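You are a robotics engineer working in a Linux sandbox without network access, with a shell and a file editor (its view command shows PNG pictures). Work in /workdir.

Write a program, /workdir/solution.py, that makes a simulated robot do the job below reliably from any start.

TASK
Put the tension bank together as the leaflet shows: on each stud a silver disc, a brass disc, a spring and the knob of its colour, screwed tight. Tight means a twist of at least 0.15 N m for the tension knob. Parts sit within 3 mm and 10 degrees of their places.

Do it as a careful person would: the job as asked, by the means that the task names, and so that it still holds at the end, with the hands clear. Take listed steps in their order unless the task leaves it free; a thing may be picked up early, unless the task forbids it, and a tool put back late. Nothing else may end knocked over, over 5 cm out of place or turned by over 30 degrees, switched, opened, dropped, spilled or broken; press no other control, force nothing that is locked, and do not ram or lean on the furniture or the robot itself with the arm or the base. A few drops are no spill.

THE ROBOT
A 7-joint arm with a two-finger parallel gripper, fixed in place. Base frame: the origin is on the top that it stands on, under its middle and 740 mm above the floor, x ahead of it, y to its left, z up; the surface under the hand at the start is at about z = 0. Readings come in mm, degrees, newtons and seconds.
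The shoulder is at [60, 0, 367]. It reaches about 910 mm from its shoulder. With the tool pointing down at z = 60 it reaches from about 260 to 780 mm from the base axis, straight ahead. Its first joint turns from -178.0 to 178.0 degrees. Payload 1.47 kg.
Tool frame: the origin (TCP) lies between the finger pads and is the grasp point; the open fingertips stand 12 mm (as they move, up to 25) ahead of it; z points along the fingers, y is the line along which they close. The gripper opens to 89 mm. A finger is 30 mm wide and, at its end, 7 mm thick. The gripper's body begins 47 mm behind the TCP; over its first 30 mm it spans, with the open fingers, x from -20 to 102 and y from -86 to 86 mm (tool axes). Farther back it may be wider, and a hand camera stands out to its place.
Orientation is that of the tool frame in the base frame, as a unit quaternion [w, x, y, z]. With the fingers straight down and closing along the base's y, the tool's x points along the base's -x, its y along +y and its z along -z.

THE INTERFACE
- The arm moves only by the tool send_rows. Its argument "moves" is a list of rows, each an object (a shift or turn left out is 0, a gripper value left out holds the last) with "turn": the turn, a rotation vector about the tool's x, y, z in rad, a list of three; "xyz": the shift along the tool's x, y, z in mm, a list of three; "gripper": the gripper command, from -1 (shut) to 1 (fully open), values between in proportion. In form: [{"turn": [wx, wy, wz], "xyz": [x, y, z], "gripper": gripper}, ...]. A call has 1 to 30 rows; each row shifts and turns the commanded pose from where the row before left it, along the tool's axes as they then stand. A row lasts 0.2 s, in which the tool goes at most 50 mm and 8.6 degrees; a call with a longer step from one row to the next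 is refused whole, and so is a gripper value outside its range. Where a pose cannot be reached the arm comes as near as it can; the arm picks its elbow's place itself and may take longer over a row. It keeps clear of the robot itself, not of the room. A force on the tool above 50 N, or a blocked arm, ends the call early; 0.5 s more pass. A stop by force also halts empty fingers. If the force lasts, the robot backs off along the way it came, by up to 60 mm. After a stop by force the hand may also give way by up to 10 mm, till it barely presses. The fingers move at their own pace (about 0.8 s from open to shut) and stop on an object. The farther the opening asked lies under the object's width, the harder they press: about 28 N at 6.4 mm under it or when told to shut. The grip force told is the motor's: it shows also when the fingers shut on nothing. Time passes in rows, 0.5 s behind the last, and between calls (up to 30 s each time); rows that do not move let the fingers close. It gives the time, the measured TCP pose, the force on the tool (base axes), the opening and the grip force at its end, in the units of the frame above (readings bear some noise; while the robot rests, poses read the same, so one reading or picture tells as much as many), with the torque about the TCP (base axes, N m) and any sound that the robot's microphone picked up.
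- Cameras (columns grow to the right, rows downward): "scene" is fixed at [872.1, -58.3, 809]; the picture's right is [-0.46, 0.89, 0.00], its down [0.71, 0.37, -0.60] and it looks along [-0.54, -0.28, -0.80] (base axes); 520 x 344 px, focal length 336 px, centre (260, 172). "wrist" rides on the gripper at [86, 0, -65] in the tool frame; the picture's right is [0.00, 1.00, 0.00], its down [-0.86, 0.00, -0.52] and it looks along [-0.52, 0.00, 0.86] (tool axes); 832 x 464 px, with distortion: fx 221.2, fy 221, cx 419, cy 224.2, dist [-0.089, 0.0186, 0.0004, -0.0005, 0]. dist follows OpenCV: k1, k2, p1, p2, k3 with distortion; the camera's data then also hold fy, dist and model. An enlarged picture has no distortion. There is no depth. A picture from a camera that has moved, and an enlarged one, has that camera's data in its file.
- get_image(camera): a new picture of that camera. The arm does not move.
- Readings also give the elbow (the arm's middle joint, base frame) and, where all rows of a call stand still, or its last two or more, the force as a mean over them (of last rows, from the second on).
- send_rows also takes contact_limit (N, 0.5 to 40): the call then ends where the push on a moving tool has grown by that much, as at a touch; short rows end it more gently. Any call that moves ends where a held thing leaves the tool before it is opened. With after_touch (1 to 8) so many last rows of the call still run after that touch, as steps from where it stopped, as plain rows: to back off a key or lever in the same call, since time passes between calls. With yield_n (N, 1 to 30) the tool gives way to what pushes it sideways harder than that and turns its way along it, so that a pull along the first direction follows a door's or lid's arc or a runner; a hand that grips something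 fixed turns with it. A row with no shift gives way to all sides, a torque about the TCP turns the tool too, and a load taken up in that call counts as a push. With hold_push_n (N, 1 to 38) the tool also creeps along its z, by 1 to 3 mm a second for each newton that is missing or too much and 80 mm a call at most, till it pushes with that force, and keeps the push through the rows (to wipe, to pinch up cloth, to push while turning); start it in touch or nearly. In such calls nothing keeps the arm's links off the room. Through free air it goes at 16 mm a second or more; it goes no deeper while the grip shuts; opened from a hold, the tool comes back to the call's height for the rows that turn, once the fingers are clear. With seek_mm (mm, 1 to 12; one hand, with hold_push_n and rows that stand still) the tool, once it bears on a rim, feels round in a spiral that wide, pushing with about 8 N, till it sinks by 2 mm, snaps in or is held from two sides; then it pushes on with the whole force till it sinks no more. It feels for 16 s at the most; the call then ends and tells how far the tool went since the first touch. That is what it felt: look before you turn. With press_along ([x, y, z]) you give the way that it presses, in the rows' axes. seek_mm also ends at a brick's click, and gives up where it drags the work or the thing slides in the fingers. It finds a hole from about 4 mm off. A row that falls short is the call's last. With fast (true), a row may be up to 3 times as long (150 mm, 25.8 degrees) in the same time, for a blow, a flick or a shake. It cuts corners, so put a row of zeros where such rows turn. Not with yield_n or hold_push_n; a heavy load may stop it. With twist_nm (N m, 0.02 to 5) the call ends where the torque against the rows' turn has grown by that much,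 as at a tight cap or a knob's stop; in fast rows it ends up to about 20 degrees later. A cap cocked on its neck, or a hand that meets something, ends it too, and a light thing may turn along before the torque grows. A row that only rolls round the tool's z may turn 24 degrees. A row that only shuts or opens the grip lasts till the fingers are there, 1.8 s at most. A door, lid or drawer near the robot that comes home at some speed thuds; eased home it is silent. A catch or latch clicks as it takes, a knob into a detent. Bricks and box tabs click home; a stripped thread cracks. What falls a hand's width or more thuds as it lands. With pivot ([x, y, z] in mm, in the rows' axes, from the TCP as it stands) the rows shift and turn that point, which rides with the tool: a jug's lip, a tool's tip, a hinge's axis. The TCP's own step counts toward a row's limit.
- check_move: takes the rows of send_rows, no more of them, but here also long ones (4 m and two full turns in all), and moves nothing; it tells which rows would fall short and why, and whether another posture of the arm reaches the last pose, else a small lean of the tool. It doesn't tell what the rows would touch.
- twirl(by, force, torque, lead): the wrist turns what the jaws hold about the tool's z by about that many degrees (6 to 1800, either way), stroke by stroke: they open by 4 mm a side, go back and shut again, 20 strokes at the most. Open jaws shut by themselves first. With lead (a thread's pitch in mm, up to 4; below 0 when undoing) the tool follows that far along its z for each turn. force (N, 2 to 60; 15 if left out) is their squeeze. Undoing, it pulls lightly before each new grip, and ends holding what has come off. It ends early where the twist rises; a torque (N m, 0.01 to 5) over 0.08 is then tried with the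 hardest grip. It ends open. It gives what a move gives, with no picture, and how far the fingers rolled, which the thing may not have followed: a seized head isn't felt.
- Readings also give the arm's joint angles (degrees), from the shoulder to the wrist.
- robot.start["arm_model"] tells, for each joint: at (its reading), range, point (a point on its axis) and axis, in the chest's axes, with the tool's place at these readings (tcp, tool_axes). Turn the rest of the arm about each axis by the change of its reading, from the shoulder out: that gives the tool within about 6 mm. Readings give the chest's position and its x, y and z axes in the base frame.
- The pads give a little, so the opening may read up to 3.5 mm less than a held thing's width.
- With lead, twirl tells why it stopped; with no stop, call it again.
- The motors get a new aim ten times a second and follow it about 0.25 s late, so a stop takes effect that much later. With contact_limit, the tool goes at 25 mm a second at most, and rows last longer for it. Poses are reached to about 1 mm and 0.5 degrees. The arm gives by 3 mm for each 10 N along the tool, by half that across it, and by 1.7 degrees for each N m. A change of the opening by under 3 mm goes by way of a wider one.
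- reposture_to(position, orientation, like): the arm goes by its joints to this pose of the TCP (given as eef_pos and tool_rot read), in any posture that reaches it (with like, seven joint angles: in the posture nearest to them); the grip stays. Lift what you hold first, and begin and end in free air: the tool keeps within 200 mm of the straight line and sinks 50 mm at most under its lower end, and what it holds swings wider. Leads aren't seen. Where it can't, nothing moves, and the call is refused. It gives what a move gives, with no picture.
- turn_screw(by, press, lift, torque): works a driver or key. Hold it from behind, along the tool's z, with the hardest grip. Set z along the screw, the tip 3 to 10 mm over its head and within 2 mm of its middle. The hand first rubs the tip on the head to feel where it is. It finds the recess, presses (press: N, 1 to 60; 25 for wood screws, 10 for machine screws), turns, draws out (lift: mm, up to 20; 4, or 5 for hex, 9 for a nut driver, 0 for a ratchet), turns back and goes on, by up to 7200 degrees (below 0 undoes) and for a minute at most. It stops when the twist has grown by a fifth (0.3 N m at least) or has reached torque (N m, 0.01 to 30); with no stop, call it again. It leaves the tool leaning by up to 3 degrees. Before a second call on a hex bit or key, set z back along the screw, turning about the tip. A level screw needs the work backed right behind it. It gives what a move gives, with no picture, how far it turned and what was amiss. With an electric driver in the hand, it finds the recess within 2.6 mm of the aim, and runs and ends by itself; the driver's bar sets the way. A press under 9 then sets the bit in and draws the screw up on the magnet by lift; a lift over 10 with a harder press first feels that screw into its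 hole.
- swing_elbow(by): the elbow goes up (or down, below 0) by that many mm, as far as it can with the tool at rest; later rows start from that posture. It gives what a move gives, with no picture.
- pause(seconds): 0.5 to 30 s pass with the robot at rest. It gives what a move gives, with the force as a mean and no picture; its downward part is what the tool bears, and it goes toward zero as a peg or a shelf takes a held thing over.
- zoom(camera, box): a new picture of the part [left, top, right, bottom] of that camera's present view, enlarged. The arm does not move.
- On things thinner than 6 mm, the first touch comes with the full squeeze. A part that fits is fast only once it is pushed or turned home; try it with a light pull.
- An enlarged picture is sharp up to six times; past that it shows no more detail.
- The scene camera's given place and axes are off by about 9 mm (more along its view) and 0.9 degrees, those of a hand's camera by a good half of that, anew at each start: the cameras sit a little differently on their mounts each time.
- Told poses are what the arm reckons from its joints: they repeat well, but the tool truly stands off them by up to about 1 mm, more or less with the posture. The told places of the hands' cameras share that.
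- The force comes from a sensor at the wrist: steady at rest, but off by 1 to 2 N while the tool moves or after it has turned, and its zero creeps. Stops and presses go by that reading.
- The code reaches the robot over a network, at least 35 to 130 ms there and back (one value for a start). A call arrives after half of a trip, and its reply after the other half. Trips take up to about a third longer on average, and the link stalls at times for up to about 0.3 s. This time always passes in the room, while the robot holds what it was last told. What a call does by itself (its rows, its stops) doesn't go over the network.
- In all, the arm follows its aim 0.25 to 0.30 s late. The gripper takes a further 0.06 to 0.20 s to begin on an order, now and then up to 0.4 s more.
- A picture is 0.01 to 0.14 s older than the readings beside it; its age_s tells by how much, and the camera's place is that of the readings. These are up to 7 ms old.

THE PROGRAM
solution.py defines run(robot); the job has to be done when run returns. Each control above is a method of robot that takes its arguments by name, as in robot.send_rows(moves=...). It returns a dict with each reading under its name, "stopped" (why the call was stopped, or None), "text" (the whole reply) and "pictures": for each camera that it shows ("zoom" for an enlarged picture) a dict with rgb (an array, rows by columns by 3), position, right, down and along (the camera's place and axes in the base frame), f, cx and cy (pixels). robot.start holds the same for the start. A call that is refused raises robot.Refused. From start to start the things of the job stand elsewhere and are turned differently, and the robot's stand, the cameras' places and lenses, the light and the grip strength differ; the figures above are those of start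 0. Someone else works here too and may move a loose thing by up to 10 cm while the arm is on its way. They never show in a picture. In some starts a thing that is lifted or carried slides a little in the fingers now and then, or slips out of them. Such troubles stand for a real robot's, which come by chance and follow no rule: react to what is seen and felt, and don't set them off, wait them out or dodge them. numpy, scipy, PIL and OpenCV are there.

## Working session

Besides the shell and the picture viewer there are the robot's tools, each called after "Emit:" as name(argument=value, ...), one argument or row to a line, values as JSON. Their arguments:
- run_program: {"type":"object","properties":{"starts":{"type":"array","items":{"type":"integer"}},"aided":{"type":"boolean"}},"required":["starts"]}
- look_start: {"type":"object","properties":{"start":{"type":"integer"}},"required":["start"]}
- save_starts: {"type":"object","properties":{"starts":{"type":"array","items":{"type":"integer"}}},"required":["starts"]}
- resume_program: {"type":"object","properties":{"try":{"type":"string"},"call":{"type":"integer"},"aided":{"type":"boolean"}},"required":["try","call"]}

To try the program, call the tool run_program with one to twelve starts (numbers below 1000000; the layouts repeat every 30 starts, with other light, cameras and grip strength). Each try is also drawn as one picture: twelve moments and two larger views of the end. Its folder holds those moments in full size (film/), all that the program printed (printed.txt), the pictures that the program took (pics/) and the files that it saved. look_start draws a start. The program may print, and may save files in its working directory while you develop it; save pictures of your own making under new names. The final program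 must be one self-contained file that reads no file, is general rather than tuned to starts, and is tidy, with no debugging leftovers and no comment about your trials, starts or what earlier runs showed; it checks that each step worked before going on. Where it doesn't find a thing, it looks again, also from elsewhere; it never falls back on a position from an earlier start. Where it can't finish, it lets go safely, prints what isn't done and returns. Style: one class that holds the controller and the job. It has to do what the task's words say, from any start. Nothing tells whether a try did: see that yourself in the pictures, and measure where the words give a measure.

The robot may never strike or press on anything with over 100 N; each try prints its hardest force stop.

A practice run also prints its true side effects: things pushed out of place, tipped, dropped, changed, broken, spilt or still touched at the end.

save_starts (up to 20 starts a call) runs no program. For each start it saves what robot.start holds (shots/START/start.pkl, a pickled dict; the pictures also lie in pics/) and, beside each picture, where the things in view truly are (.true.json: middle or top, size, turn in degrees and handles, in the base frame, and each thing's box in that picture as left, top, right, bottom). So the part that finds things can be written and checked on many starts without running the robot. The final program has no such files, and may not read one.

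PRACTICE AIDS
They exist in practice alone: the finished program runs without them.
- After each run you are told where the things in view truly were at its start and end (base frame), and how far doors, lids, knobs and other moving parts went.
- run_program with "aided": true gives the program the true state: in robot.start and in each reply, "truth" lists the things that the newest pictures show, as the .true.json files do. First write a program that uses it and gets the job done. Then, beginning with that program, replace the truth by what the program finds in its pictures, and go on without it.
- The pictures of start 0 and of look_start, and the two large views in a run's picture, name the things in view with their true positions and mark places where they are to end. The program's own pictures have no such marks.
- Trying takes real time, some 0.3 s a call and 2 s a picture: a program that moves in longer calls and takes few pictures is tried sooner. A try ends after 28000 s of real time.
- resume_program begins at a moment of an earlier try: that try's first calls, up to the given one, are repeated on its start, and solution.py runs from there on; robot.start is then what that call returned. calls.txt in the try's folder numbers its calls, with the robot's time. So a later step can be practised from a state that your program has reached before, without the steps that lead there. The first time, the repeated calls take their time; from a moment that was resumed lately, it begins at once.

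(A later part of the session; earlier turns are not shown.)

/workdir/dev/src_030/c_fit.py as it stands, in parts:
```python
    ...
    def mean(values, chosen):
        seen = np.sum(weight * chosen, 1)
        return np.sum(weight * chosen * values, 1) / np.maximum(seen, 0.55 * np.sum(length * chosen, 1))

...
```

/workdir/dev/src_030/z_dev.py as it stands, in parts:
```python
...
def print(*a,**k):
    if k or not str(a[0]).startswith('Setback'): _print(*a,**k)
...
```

```bash
cd /workdir; grep -h "^TWIST" runs/020_*/log.txt | cut -c1-150 | head -50; grep -h "twirl" runs/020_start114/log.txt runs/020_start64/log.txt 2>/dev/null | cut -c1-420 | head -8
```

```text
TWIST 0.22 [0.01 0.05 0.14 0.15 0.15 0.10 0.02 0.21 0.26 0.01] grip 0
TWIST 0.24 [0.01 0.05 0.17 0.12 0.13 0.08 0.08 0.16 0.25 0.26 0.02] grip 0
TWIST 0.22 [0.00 0.04 0.27 0.16 0.01] grip 0
TWIST 0.13 [0.02 0.03 0.27 0.17 0.21 0.24 0.17 0.19 0.14 0.14 0.14 0.08 0.22 0.01] grip 0
TWIST 0.25 [0.00 -0.02 0.25 0.25 0.01] grip 0
TWIST 0.10 [0.01 0.03 0.16 0.22 0.19 0.23 0.14 0.12 0.17 0.10 0.09 0.10 0.11 0.00] grip 0
TWIST 0.23 [0.00 0.11 0.18 0.28 0.00] grip 0
TWIST 0.23 [0.00 0.06 0.17 0.15 0.16 0.15 0.11 0.11 0.11 0.05 0.16 0.25 0.20 0.00] grip 0
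TWIST 0.22 [-0.01 -0.01 0.11 0.12 0.08 0.02 0.13 0.16 0.25 0.00] grip 0
TWIST 0.24 [0.00 0.02 0.17 0.13 0.01 0.11 0.12 0.10 0.17 0.22 0.27 0.00] grip 0
TWIST 0.22 [-0.02 -0.04 0.09 0.14 0.23 0.17 -0.01] grip 0
TWIST 0.21 [0.00 -0.02 0.14 0.19 0.21 0.22 0.00] grip 0
TWIST 0.33 [-0.01 0.03 0.36 0.28 0.00] grip 0
TWIST 0.01 [-0.02 -0.01 0.00 -0.01 -0.01 -0.01 0.00 0.00 0.00 -0.01 0.00 -0.01 0.00 0.00] grip 0
TWIST 0.21 [0.00 0.05 0.17 0.11 0.11 0.09 0.07 0.14 0.10 0.14 0.28 0.01] grip 0
TWIST 0.21 [0.00 0.04 0.18 0.21 0.21 0.01] grip 0
TWIST 0.21 [-0.01 0.04 0.21 0.19 -0.01] grip 0
TWIST 0.29 [0.00 -0.03 0.27 0.30 0.00] grip 0
TWIST 0.24 [0.00 -0.01 0.13 0.16 0.22 0.19 0.29 0.01] grip 0
TWIST 0.27 [0.00 0.01 0.19 0.18 0.22 0.31 0.01] grip 0
TWIST 0.27 [0.01 0.03 0.25 0.31 0.00] grip 0
TWIST 0.01 [0.00 0.05 0.10 0.20 0.16 0.12 0.13 0.12 0.11 0.04 0.03 -0.03 0.05 0.00] grip 0
TWIST 0.22 [0.00 0.04 0.22 0.22 0.00] grip 0
TWIST 0.21 [0.00 0.03 0.14 0.01 0.06 0.22 0.21 0.00] grip 0
TWIST 0.24 [-0.01 0.01 0.24 0.22 -0.01] grip 0
TWIST 0.23 [0.02 0.01 0.10 0.18 0.20 0.21 0.23 0.26 0.00] grip 0
TWIST 0.21 [0.01 -0.04 0.06 0.24 0.10 0.20 0.24 0.00] grip 0
TWIST 0.25 [-0.02 0.00 0.17 0.20 0.26 -0.01] grip 0
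TWIST 0.22 [-0.01 -0.02 0.16 0.26 -0.02] grip 0
  #737 twirl t1205 r213.6 [396.9 335.1 83.2] q [81 33 -35 125 36 31 175] w41.6 F [1.1 -0.8 -0.5] stops so far: 1, the hardest at 50 N | fingers rolled: 1170.0 | strokes: 7
  #738 twirl t1266 r175.6 [397.4 335.2 81.3] q [80 33 -33 125 36 32 176] w41.6 F [1.0 -0.7 -0.6] stops so far: 1, the hardest at 50 N | fingers rolled: 900.0 | strokes: 6
  #739 twirl t1290 r68.5 [397.2 335.8 80.5] q [55 28 -10 127 11 26 77] w41.9 F [-0.9 0.6 0.2] stops so far: 1, the hardest at 50 N | fingers rolled: 108.0 | strokes: 3 | stopped: the twist at the wrist rose to the torque asked for
  #762 twirl t1332 r41.5 [397.5 336.0 80.9] q [45 28 0 127 0 26 -56] w41.9 F [0.0 0.1 -0.1] stops so far: 1, the hardest at 50 N | fingers rolled: 1.0 | strokes: 2 | stopped: the twist at the wrist rose to the torque asked for
  #807 twirl t1453 r180.7 [463.0 335.2 82.3] q [69 39 -30 114 34 37 167] w41.6 F [0.9 -0.6 -0.5] stops so far: 1, the hardest at 50 N | fingers rolled: 1160.0 | strokes: 7
  #808 twirl t1514 r156.6 [463.1 335.3 79.2] q [67 38 -28 114 31 35 169] w41.6 F [0.8 -0.8 -0.5] stops so far: 1, the hardest at 50 N | fingers rolled: 900.0 | strokes: 6
  #809 twirl t1538 r65.6 [462.3 335.4 78.9] q [47 34 -7 116 9 30 79] w40.6 F [-1.1 0.6 0.6] stops so far: 1, the hardest at 50 N | fingers rolled: 108.0 | strokes: 3 | stopped: the twist at the wrist rose to the torque asked for
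  #860 twirl t1665 r219.4 [528.9 335.8 84.0] q [63 46 -31 101 34 42 169] w41.3 F [1.0 -1.0 -0.7] stops so far: 1, the hardest at 50 N | fingers rolled: 1160.0 | strokes: 7
```

```bash
cd /workdir; cat > dev/probe2.py <<'E'
import numpy as np
from scipy.spatial.transform import Rotation as R
def run(robot):
    st={'r':robot.send_rows(moves=[{'gripper':0.0}])}
    def pose():
        w,x,y,z=st['r']['tool_rot']; return np.array(st['r']['eef_pos']),R.from_quat([x,y,z,w]).as_matrix()
    def go(p,step=20,**k):
        for _ in range(2):
            at,ax=pose(); d=(p-at)@ax; n=int(np.linalg.norm(d)/step)+1
            st['r']=robot.send_rows(moves=[{'xyz':(d/n).tolist()}]*n+[{}],**k)
    def roll(deg):
        n=int(abs(deg)/8)+1; st['r']=robot.send_rows(moves=[{'turn':[0,0,float(np.radians(deg/n))]}]*n+[{},{}])
    def tq(n): return np.array([robot.send_rows(moves=[{}])['wrist_torque'][2] for _ in range(n)])
    def knobs():
        t=robot.get_image(camera='scene')['truth']
        return [u for u in t if u['name']=='tension knob']
    ks=knobs()
    roll(-st['r']['joint angles'][6])
    print('rest',tq(12)); print(robot.pause(seconds=1)['text']); print('pause',[robot.pause(seconds=1)['wrist_torque'][2] for _ in range(8)])
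    print('still',[robot.send_rows(moves=[{}]*5)['wrist_torque'][2] for _ in range(8)])
    for u in ks[:2]:
        c=np.array(u['centre'],float)
        go(c+[0,0,70]); go(c+[0,0,20.5],step=5)
        free=tq(12).mean()
        st['r']=robot.send_rows(moves=[{'gripper':-1}]); a=0
        print('knob',c,u['yaw'],'free %.3f'%free,'grip',st['r']['finger_force'])
        for d in [0,.5,.5,.5,.5,1,1,2,2,4,4,4,4,4,4]:
            roll(d); a+=d; t=tq(10)-free
            v=min(knobs(),key=lambda v:np.linalg.norm(np.array(v['centre'])-c))
            print(' ',a,'%.3f +-%.3f'%(t.mean(),t.std()),v['yaw'],v['centre'],[l for l in st['r']['text'].split('\n') if 'sound' in l or 'crack' in l])
        st['r']=robot.send_rows(moves=[{'gripper':0.0}]); go(c+[0,0,70])
E
cp dev/probe2.py solution.py
```

```text
(no output)
```

Emit:
resume_program(
  try="031_start2006",
  call=584,
  aided=true,
)

```text
start 2006: the program ran to its end; ended at 1744 s after 432 calls; force stops 0; side effects: none; picture: runs/033_start2006/film.png
truly, at the start (base frame, mm): lower tension disc middle [420.0, 550.0, 19.0], turned -90.0 degrees; upper tension disc middle [420.0, 160.0, 19.0], turned -90.0 degrees; cone spring middle [146.0, 250.0, 16.0], turned 38.0 degrees; lower tension disc middle [420.0, 615.0, 19.0], turned -90.0 degrees; upper tension disc middle [420.0, 95.0, 19.0], turned -90.0 degrees; cone spring middle [256.0, 292.0, 16.0], turned 134.0 degrees; lower tension disc middle [355.0, 550.0, 19.0], turned -90.0 degrees; upper tension disc middle [355.0, 160.0, 19.0], turned -90.0 degrees; cone spring middle [154.0, 393.0, 16.0], turned 29.0 degrees; lower tension disc middle [355.0, 615.0, 19.0], turned -90.0 degrees; upper tension disc middle [355.0, 95.0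, 19.0], turned -90.0 degrees; cone spring middle [207.0, 337.0, 16.0], turned 151.0 degrees; tension knob middle [577.0, 109.0, 8.0], turned 72.0 degrees; tension knob middle [261.0, 445.0, 16.0], turned -72.0 degrees; tension knob middle [351.0, 18.0, 16.0], turned -102.0 degrees; tension knob middle [445.0, 218.0, 16.0], turned 164.0 degrees
truly, at the end (base frame, mm): lower tension disc middle [335.0, 387.0, 30.0], turned -45.0 degrees; upper tension disc middle [335.0, 387.0, 35.0], turned -16.0 degrees; cone spring middle [337.0, 321.0, 46.0], turned 27.0 degrees; lower tension disc middle [336.0, 452.0, 30.0], turned -62.0 degrees; upper tension disc middle [336.0, 321.0, 35.0], turned -101.0 degrees; cone spring middle [336.0, 258.0, 46.0], turned 156.0 degrees; lower tension disc middle [335.0, 257.0, 30.0], turned -149.0 degrees; upper tension disc middle [336.0, 257.0, 35.0], turned -120.0 degrees; cone spring middle [337.0, 452.0, 46.0], turned 9.0 degrees; lower tension disc middle [336.0, 322.0, 30.0], turned -62.0 degrees; upper tension disc middle [335.0, 452.0, 35.0], turned -45.0 degrees; cone spring middle [336.0, 388.0, 46.0], turned 137.0 degrees; tension knob middle [336.0, 452.0, 62.0], turned 82.0 degrees; tension knob middle [336.0, 387.0, 62.0], turned -127.0 degrees; tension knob middle [335.0, 322.0, 62.0], turned -84.0 degrees; tension knob middle [335.0, 257.0, 62.0], turned 124.0 degrees
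rest [-0.01 -0.01 -0.01 -0.01 -0.01 -0.01 -0.01 -0.01 -0.01 -0.01 -0.01 -0.02]
t: 1383.4
eef_pos: [334.7, 258.0, 170.1]
tool_rot: [0.001, 0.927, 0.375, -0.001]
force: [1.4, -0.9, 3.2]
mean force: [1.55, -0.92, 3.23]
wrist_torque: [0.13, 0.24, -0.01]
gripper_width: 44.2
finger_force: 0.1
joint angles: [54.7, -0.8, -11.5, 147.4, -0.5, 33.5, -0.5]
elbow: [96.3, 33.1, 661.0]
chest position: [0.0, 0.0, 367.1]
chest axes: [[1.0, 0.0, 0.0], [0.0, 1.0, 0.0], [0.0, 0.0, 1.0]]
pause [-0.02, -0.02, -0.01, -0.01, -0.01, -0.01, -0.02, -0.01]
still [-0.01, -0.01, -0.01, -0.01, -0.01, -0.01, -0.01, -0.02]
knob [335. 452.  62.] 89.0 free -0.017 grip 21.9
  0 0.025 +-0.053 89.0 [335.0, 452.0, 62.0] []
  0.5 0.042 +-0.024 89.0 [335.0, 452.0, 62.0] []
  1.0 0.028 +-0.047 89.0 [335.0, 452.0, 62.0] []
  1.5 0.035 +-0.062 88.0 [335.0, 452.0, 62.0] []
  2.0 0.072 +-0.068 88.0 [335.0, 452.0, 62.0] []
  3.0 0.074 +-0.092 88.0 [335.0, 452.0, 62.0] []
  4.0 0.096 +-0.051 87.0 [335.0, 452.0, 62.0] []
  6.0 0.118 +-0.060 86.0 [335.0, 452.0, 62.0] []
  8.0 0.102 +-0.064 84.0 [335.0, 452.0, 62.0] []
  12.0 0.076 +-0.038 82.0 [335.0, 452.0, 62.0] []
  16.0 0.048 +-0.039 82.0 [335.0, 452.0, 62.0] []
  20.0 0.073 +-0.061 82.0 [335.0, 452.0, 62.0] []
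  24.0 -0.011 +-0.073 82.0 [335.0, 452.0, 62.0] []
  28.0 -0.005 +-0.061 82.0 [335.0, 452.0, 62.0] []
  32.0 -0.028 +-0.034 82.0 [336.0, 452.0, 62.0] []
knob [335. 387.  62.] -121.0 free -0.026 grip 21.5
  0 0.027 +-0.059 -121.0 [335.0, 387.0, 62.0] []
  0.5 0.080 +-0.074 -121.0 [335.0, 387.0, 62.0] []
  1.0 0.067 +-0.061 -122.0 [335.0, 387.0, 62.0] []
  1.5 0.077 +-0.071 -122.0 [335.0, 387.0, 62.0] []
  2.0 0.078 +-0.063 -122.0 [335.0, 387.0, 62.0] []
  3.0 0.074 +-0.045 -123.0 [335.0, 387.0, 62.0] []
  4.0 0.102 +-0.035 -124.0 [335.0, 387.0, 62.0] []
  6.0 0.118 +-0.044 -125.0 [335.0, 387.0, 62.0] []
  8.0 0.110 +-0.036 -127.0 [335.0, 387.0, 62.0] []
  12.0 0.090 +-0.034 -127.0 [335.0, 387.0, 62.0] []
  16.0 0.048 +-0.049 -127.0 [335.0, 387.0, 62.0] []
  20.0 0.034 +-0.053 -127.0 [335.0, 387.0, 62.0] []
  24.0 -0.013 +-0.033 -127.0 [335.0, 387.0, 62.0] []
  28.0 -0.056 +-0.044 -127.0 [336.0, 387.0, 62.0] []
  32.0 -0.003 +-0.053 -127.0 [336.0, 387.0, 62.0] []
```

```bash
cd /workdir; cat > dev/probe_base.py <<'E'
import numpy as np
from scipy.spatial.transform import Rotation as R
np.set_printoptions(precision=2,suppress=True,linewidth=200)
class P:
    def __init__(s,robot): s.robot=robot; s.r=robot.send_rows(moves=[{'gripper':0.0}])
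    def pose(s):
        w,x,y,z=s.r['tool_rot']; return np.array(s.r['eef_pos']),R.from_quat([x,y,z,w]).as_matrix()
    def go(s,p,step=20,**k):
        for _ in range(2):
            at,ax=s.pose(); d=(p-at)@ax; n=int(np.linalg.norm(d)/step)+1
            s.r=s.robot.send_rows(moves=[{'xyz':(d/n).tolist()}]*n+[{}],**k)
    def roll(s,deg,step=8,**k):
        n=int(abs(deg)/step)+1; s.r=s.robot.send_rows(moves=[{'turn':[0,0,float(np.radians(deg/n))]}]*n+[{},{}],**k)
    def grip(s,w): s.r=s.robot.send_rows(moves=[{'gripper':float(np.clip(w/44.5-1,-1,1))}])
    def tq(s,n):
        rs=[s.robot.send_rows(moves=[{}]) for _ in range(n)]; s.F=np.array([r['force'] for r in rs]); s.T=np.array([r['wrist_torque'] for r in rs]); return s.T[:,2]
    def knobs(s): return [u for u in s.robot.get_image(camera='scene')['truth'] if u['name']=='tension knob']
    def yaw(s,c):
        t=s.robot.get_image(camera='wrist')['truth']; t=[u for u in t if u['name']=='tension knob' and np.linalg.norm(np.array(u['centre'])-c)<20] or s.knobs()
        v=min(t,key=lambda v:np.linalg.norm(np.array(v['centre'])-c)); return v['yaw'],v['centre']
    def extra(s): return ' | '.join(l for l in s.r['text'].split('\n') if not l.startswith(('t:','eef_pos','tool_rot','force:','wrist_torque','gripper_width','finger_force','joint angles','elbow:','chest','joints allow','mean force')))[:200]
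    def twirl(s,**k): s.r=s.robot.twirl(**k); return s.extra()
E
cat dev/probe_base.py - > solution.py <<'E'
def run(robot):
    p=P(robot); ks=p.knobs(); p.roll(-p.r['joint angles'][6])
    c=np.array(ks[0]['centre'],float); p.go(c+[0,0,70]); p.go(c+[0,0,20.5],step=5)
    free=p.tq(4).mean()
    for w in (27,26,25,24,22,0):
        p.grip(44); p.grip(w); a=p.tq(8)-free; sf=p.F.std(0); p.roll(3); b=p.tq(8)-free
        print('w',w,p.r['gripper_width'],p.r['finger_force'],'%.3f+-%.3f'%(a.mean(),a.std()),sf,'rolled %.3f+-%.3f'%(b.mean(),b.std()),p.F.mean(0),p.yaw(c))
        p.grip(44); p.roll(-3)
    p.go(c+[0,0,70])
    c=np.array(ks[1]['centre'],float); p.go(c+[0,0,70]); p.go(c+[0,0,20.5],step=5); print(p.yaw(c))
    for t in (0.15,0.2,0.25,0.25,0.3,0.35,0.4,0.5,0.6):
        e=p.twirl(by=90,force=15,torque=t,lead=1.0); print(t,e,p.yaw(c))
    p.go(c+[0,0,70])
E
```

```text
(no output)
```

Emit:
resume_program(
  try="031_start2006",
  call=584,
  aided=true,
)

```text
start 2006: the program ran to its end; ended at 1643 s after 170 calls; force stops 0; side effects: none; picture: runs/034_start2006/film.png
truly, at the start (base frame, mm): lower tension disc middle [420.0, 550.0, 19.0], turned -90.0 degrees; upper tension disc middle [420.0, 160.0, 19.0], turned -90.0 degrees; cone spring middle [146.0, 250.0, 16.0], turned 38.0 degrees; lower tension disc middle [420.0, 615.0, 19.0], turned -90.0 degrees; upper tension disc middle [420.0, 95.0, 19.0], turned -90.0 degrees; cone spring middle [256.0, 292.0, 16.0], turned 134.0 degrees; lower tension disc middle [355.0, 550.0, 19.0], turned -90.0 degrees; upper tension disc middle [355.0, 160.0, 19.0], turned -90.0 degrees; cone spring middle [154.0, 393.0, 16.0], turned 29.0 degrees; lower tension disc middle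 [355.0, 615.0, 19.0], turned -90.0 degrees; upper tension disc middle [355.0, 95.0, 19.0], turned -90.0 degrees; cone spring middle [207.0, 337.0, 16.0], turned 151.0 degrees; tension knob middle [577.0, 109.0, 8.0], turned 72.0 degrees; tension knob middle [261.0, 445.0, 16.0], turned -72.0 degrees; tension knob middle [351.0, 18.0, 16.0], turned -102.0 degrees; tension knob middle [445.0, 218.0, 16.0], turned 164.0 degrees
truly, at the end (base frame, mm): lower tension disc middle [335.0, 387.0, 30.0], turned -45.0 degrees; upper tension disc middle [335.0, 387.0, 35.0], turned -16.0 degrees; cone spring middle [336.0, 322.0, 46.0], turned 28.0 degrees; lower tension disc middle [336.0, 452.0, 30.0], turned -61.0 degrees; upper tension disc middle [335.0, 322.0, 35.0], turned -100.0 degrees; cone spring middle [336.0, 258.0, 46.0], turned 156.0 degrees; lower tension disc middle [335.0, 257.0, 30.0], turned -149.0 degrees; upper tension disc middle [335.0, 258.0, 35.0], turned -120.0 degrees; cone spring middle [336.0, 452.0, 46.0], turned 9.0 degrees; lower tension disc middle [335.0, 322.0, 30.0], turned -62.0 degrees; upper tension disc middle [335.0, 452.0, 35.0], turned -45.0 degrees; cone spring middle [336.0, 388.0, 46.0], turned 137.0 degrees; tension knob middle [335.0, 452.0, 62.0], turned 88.0 degrees; tension knob middle [335.0, 387.0, 62.0], turned -131.0 degrees; tension knob middle [335.0, 322.0, 62.0], turned -84.0 degrees; tension knob middle [335.0, 257.0, 62.0], turned 124.0 degrees
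w 27 27.2 0.3 0.000+-0.000 [0.07 0.09 0.08] rolled -0.005+-0.005 [ 1.69 -0.93  3.24] (89.0, [335.0, 452.0, 62.0])
w 26 27.2 2.8 -0.022+-0.018 [0.1  0.11 0.04] rolled 0.020+-0.009 [ 1.16 -0.8   3.31] (89.0, [335.0, 452.0, 62.0])
w 25 27.2 6.2 -0.014+-0.010 [0.11 0.14 0.07] rolled 0.029+-0.013 [-0.58 -2.36  3.9 ] (89.0, [335.0, 452.0, 62.0])
w 24 27.2 9.1 -0.028+-0.043 [0.19 0.08 0.17] rolled 0.074+-0.031 [ 1.5  -1.29  3.48] (89.0, [335.0, 452.0, 62.0])
w 22 27.2 12.6 0.004+-0.037 [0.27 0.2  0.29] rolled 0.095+-0.041 [2.84 0.7  3.26] (89.0, [335.0, 452.0, 62.0])
w 0 27.2 21.9 -0.039+-0.048 [0.25 0.56 0.37] rolled 0.083+-0.093 [2.14 0.14 3.45] (88.0, [335.0, 452.0, 62.0])
(-121.0, [335.0, 387.0, 62.0])
0.15 fingers rolled: 1.0 | strokes: 2 | stopped: the twist at the wrist rose to the torque asked for (-123.0, [335.0, 387.0, 62.0])
0.2 fingers rolled: 0.0 | strokes: 2 | stopped: the twist at the wrist rose to the torque asked for (-124.0, [335.0, 387.0, 62.0])
0.25 fingers rolled: 1.0 | strokes: 2 | stopped: the twist at the wrist rose to the torque asked for (-126.0, [335.0, 387.0, 62.0])
0.25 fingers rolled: 0.0 | strokes: 2 | stopped: the twist at the wrist rose to the torque asked for (-127.0, [335.0, 387.0, 62.0])
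0.3 fingers rolled: 1.0 | strokes: 2 | stopped: the twist at the wrist rose to the torque asked for (-127.0, [335.0, 387.0, 62.0])
0.35 fingers rolled: 90.0 | strokes: 3 (-129.0, [335.0, 387.0, 62.0])
0.4 fingers rolled: 90.0 | strokes: 2 (-130.0, [335.0, 387.0, 62.0])
0.5 fingers rolled: 90.0 | strokes: 2 (-130.0, [335.0, 387.0, 62.0])
0.6 fingers rolled: 90.0 | strokes: 3 (-131.0, [335.0, 387.0, 62.0])
```

```bash
cd /workdir; cat dev/probe_base.py - > solution.py <<'E'
def run(robot):
    p=P(robot); ks=p.knobs(); p.roll(-p.r['joint angles'][6])
    c=np.array(ks[1]['centre'],float); p.go(c+[0,0,70]); p.go(c+[0,0,20.5],step=5); print(p.yaw(c))
    free=p.tq(4).mean()
    p.grip(0)
    for k in range(10):
        p.roll(-4,step=2); a=p.r['wrist_torque'][2]-free; print('undo',4*k+4,'%.2f'%a,p.yaw(c)[0])
    p.grip(44); p.roll(10); p.grip(0)
    for k in range(22):
        p.roll(3,step=1.6); a=p.r['wrist_torque'][2]-free; b=p.tq(6)-free; print('on',3*k+3,'%.2f'%a,'%.3f+-%.3f'%(b.mean(),b.std()),p.yaw(c)[0])
    p.grip(44); p.go(c+[0,0,70])
    c=np.array(ks[0]['centre'],float); p.go(c+[0,0,70]); p.go(c+[0,0,20.5],step=5); print(p.yaw(c))
    p.grip(0); p.roll(-50,step=4); p.grip(44); print('undone',p.yaw(c)[0])
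    for t in (0.03,0.05,0.07,0.1,0.13,0.16,0.2,0.25,0.3):
        p.grip(44); p.roll(-p.r['joint angles'][6],step=20); p.grip(0); q=p.r['joint angles'][6]; p.roll(58,step=2.1,twist_nm=t); print(t,'%.1f'%(p.r['joint angles'][6]-q),'%.2f'%(p.r['wrist_torque'][2]-free),p.extra()[:60],p.yaw(c)[0])
    p.grip(44); p.go(c+[0,0,70])
E
```

```text
(no output)
```

Emit:
resume_program(
  try="031_start2006",
  call=584,
  aided=true,
)

```text
start 2006: the program ran to its end; ended at 1621 s after 272 calls; force stops 0; side effects: none; picture: runs/035_start2006/film.png
truly, at the start (base frame, mm): lower tension disc middle [420.0, 550.0, 19.0], turned -90.0 degrees; upper tension disc middle [420.0, 160.0, 19.0], turned -90.0 degrees; cone spring middle [146.0, 250.0, 16.0], turned 38.0 degrees; lower tension disc middle [420.0, 615.0, 19.0], turned -90.0 degrees; upper tension disc middle [420.0, 95.0, 19.0], turned -90.0 degrees; cone spring middle [256.0, 292.0, 16.0], turned 134.0 degrees; lower tension disc middle [355.0, 550.0, 19.0], turned -90.0 degrees; upper tension disc middle [355.0, 160.0, 19.0], turned -90.0 degrees; cone spring middle [154.0, 393.0, 16.0], turned 29.0 degrees; lower tension disc middle [355.0, 615.0, 19.0], turned -90.0 degrees; upper tension disc middle [355.0, 95.0, 19.0], turned -90.0 degrees; cone spring middle [207.0, 337.0, 16.0], turned 151.0 degrees; tension knob middle [577.0, 109.0, 8.0], turned 72.0 degrees; tension knob middle [261.0, 445.0, 16.0], turned -72.0 degrees; tension knob middle [351.0, 18.0, 16.0], turned -102.0 degrees; tension knob middle [445.0, 218.0, 16.0], turned 164.0 degrees
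truly, at the end (base frame, mm): lower tension disc middle [335.0, 387.0, 30.0], turned -45.0 degrees; upper tension disc middle [335.0, 387.0, 35.0], turned -16.0 degrees; cone spring middle [336.0, 322.0, 46.0], turned 28.0 degrees; lower tension disc middle [336.0, 452.0, 30.0], turned -61.0 degrees; upper tension disc middle [335.0, 322.0, 35.0], turned -101.0 degrees; cone spring middle [336.0, 258.0, 46.0], turned 156.0 degrees; lower tension disc middle [335.0, 257.0, 30.0], turned -149.0 degrees; upper tension disc middle [335.0, 258.0, 35.0], turned -120.0 degrees; cone spring middle [336.0, 452.0, 46.0], turned 9.0 degrees; lower tension disc middle [335.0, 322.0, 30.0], turned -62.0 degrees; upper tension disc middle [335.0, 452.0, 35.0], turned -45.0 degrees; cone spring middle [336.0, 388.0, 46.0], turned 137.0 degrees; tension knob middle [335.0, 452.0, 62.0], turned 93.0 degrees; tension knob middle [335.0, 387.0, 62.0], turned -124.0 degrees; tension knob middle [335.0, 322.0, 62.0], turned -84.0 degrees; tension knob middle [335.0, 257.0, 62.0], turned 124.0 degrees
(-121.0, [335.0, 387.0, 62.0])
undo 4 -0.09 -117.0
undo 8 -0.18 -114.0
undo 12 -0.03 -110.0
undo 16 0.06 -106.0
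undo 20 -0.05 -102.0
undo 24 -0.04 -98.0
undo 28 -0.03 -94.0
undo 32 -0.02 -90.0
undo 36 -0.04 -86.0
undo 40 -0.03 -82.0
on 3 0.04 0.025+-0.005 -85.0
on 6 0.04 0.032+-0.004 -88.0
on 9 0.03 0.027+-0.005 -91.0
on 12 0.05 0.037+-0.005 -94.0
on 15 0.07 0.028+-0.013 -97.0
on 18 0.07 0.047+-0.011 -100.0
on 21 0.13 0.043+-0.014 -103.0
on 24 0.03 0.035+-0.032 -106.0
on 27 0.12 0.042+-0.029 -109.0
on 30 0.18 0.067+-0.026 -111.0
on 33 0.13 0.048+-0.030 -112.0
on 36 0.06 0.037+-0.047 -112.0
on 39 0.14 0.017+-0.024 -112.0
on 42 0.06 0.002+-0.046 -113.0
on 45 -0.05 0.005+-0.040 -113.0
on 48 -0.03 -0.060+-0.025 -112.0
on 51 0.14 -0.035+-0.035 -113.0
on 54 0.26 0.027+-0.065 -115.0
on 57 0.20 0.062+-0.040 -117.0
on 60 0.24 0.058+-0.036 -119.0
on 63 0.18 0.077+-0.050 -122.0
on 66 0.23 0.083+-0.056 -124.0
(89.0, [335.0, 452.0, 62.0])
undone 132.0
0.03 0.4 0.01 stopped in row 2: the torque grew by the amount asked; the c 132.0
0.05 9.6 -0.03 stopped in row 7: the torque grew by the amount asked; the c 120.0
0.07 1.0 -0.02 stopped in row 2: the torque grew by the amount asked; the c 120.0
0.1 1.4 -0.05 stopped in row 3: the torque grew by the amount asked; the c 118.0
0.13 7.1 -0.13 stopped in row 5: the torque grew by the amount asked; the c 110.0
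0.16 2.3 -0.09 stopped in row 3: the torque grew by the amount asked; the c 107.0
0.2 8.2 -0.02 stopped in row 6: the torque grew by the amount asked; the c 97.0
0.25 4.7 -0.21 stopped in row 4: the torque grew by the amount asked; the c 95.0
0.3 8.1 -0.11 stopped in row 6: the torque grew by the amount asked; the c 93.0
```

```bash
cd /workdir; grep -rhoE "finger_force: [0-9.]+|grip [0-9.]+" runs/*/printed.txt runs/*/log.txt 2>/dev/null | sort | uniq -c | sort -k3 -n | tail -12; grep -rli "crack\|stripp" runs/*/printed.txt runs/*/log.txt 2>/dev/null | head; for d in runs/020_*; do echo -n "$d: "; grep -h "^TWIST" $d/log.txt | cut -d' ' -f2 | tr '\n' ' '; echo; done; cat > solution.py <<'E'
def run(robot):
    print("GRIP", robot.send_rows(moves=[{"gripper": -1}, {}, {}])["finger_force"])
E
```

```text
      1 grip 0.2
      1 grip 0.57
      1 grip 1.00
      1 grip 21.5
      1 grip 21.9
      1 finger_force: 27.4
      1 finger_force: 28.0
      2 finger_force: 28.1
      1 finger_force: 28.2
      3 finger_force: 28.3
      2 finger_force: 28.5
      1 finger_force: 28.6
runs/020_start106: 
runs/020_start110: 0.22 0.24 0.22 0.13 0.25 
runs/020_start114: 0.10 0.23 0.23 0.22 0.24 
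runs/020_start117: 0.22 
runs/020_start64: 0.21 0.33 0.01 0.21 
runs/020_start67: 0.21 0.21 0.29 0.24 
runs/020_start68: 0.27 0.27 
runs/020_start71: 
runs/020_start73: 0.01 0.22 
runs/020_start89: 
runs/020_start90: 0.21 0.24 
runs/020_start92: 0.23 0.21 0.25 0.22 
```

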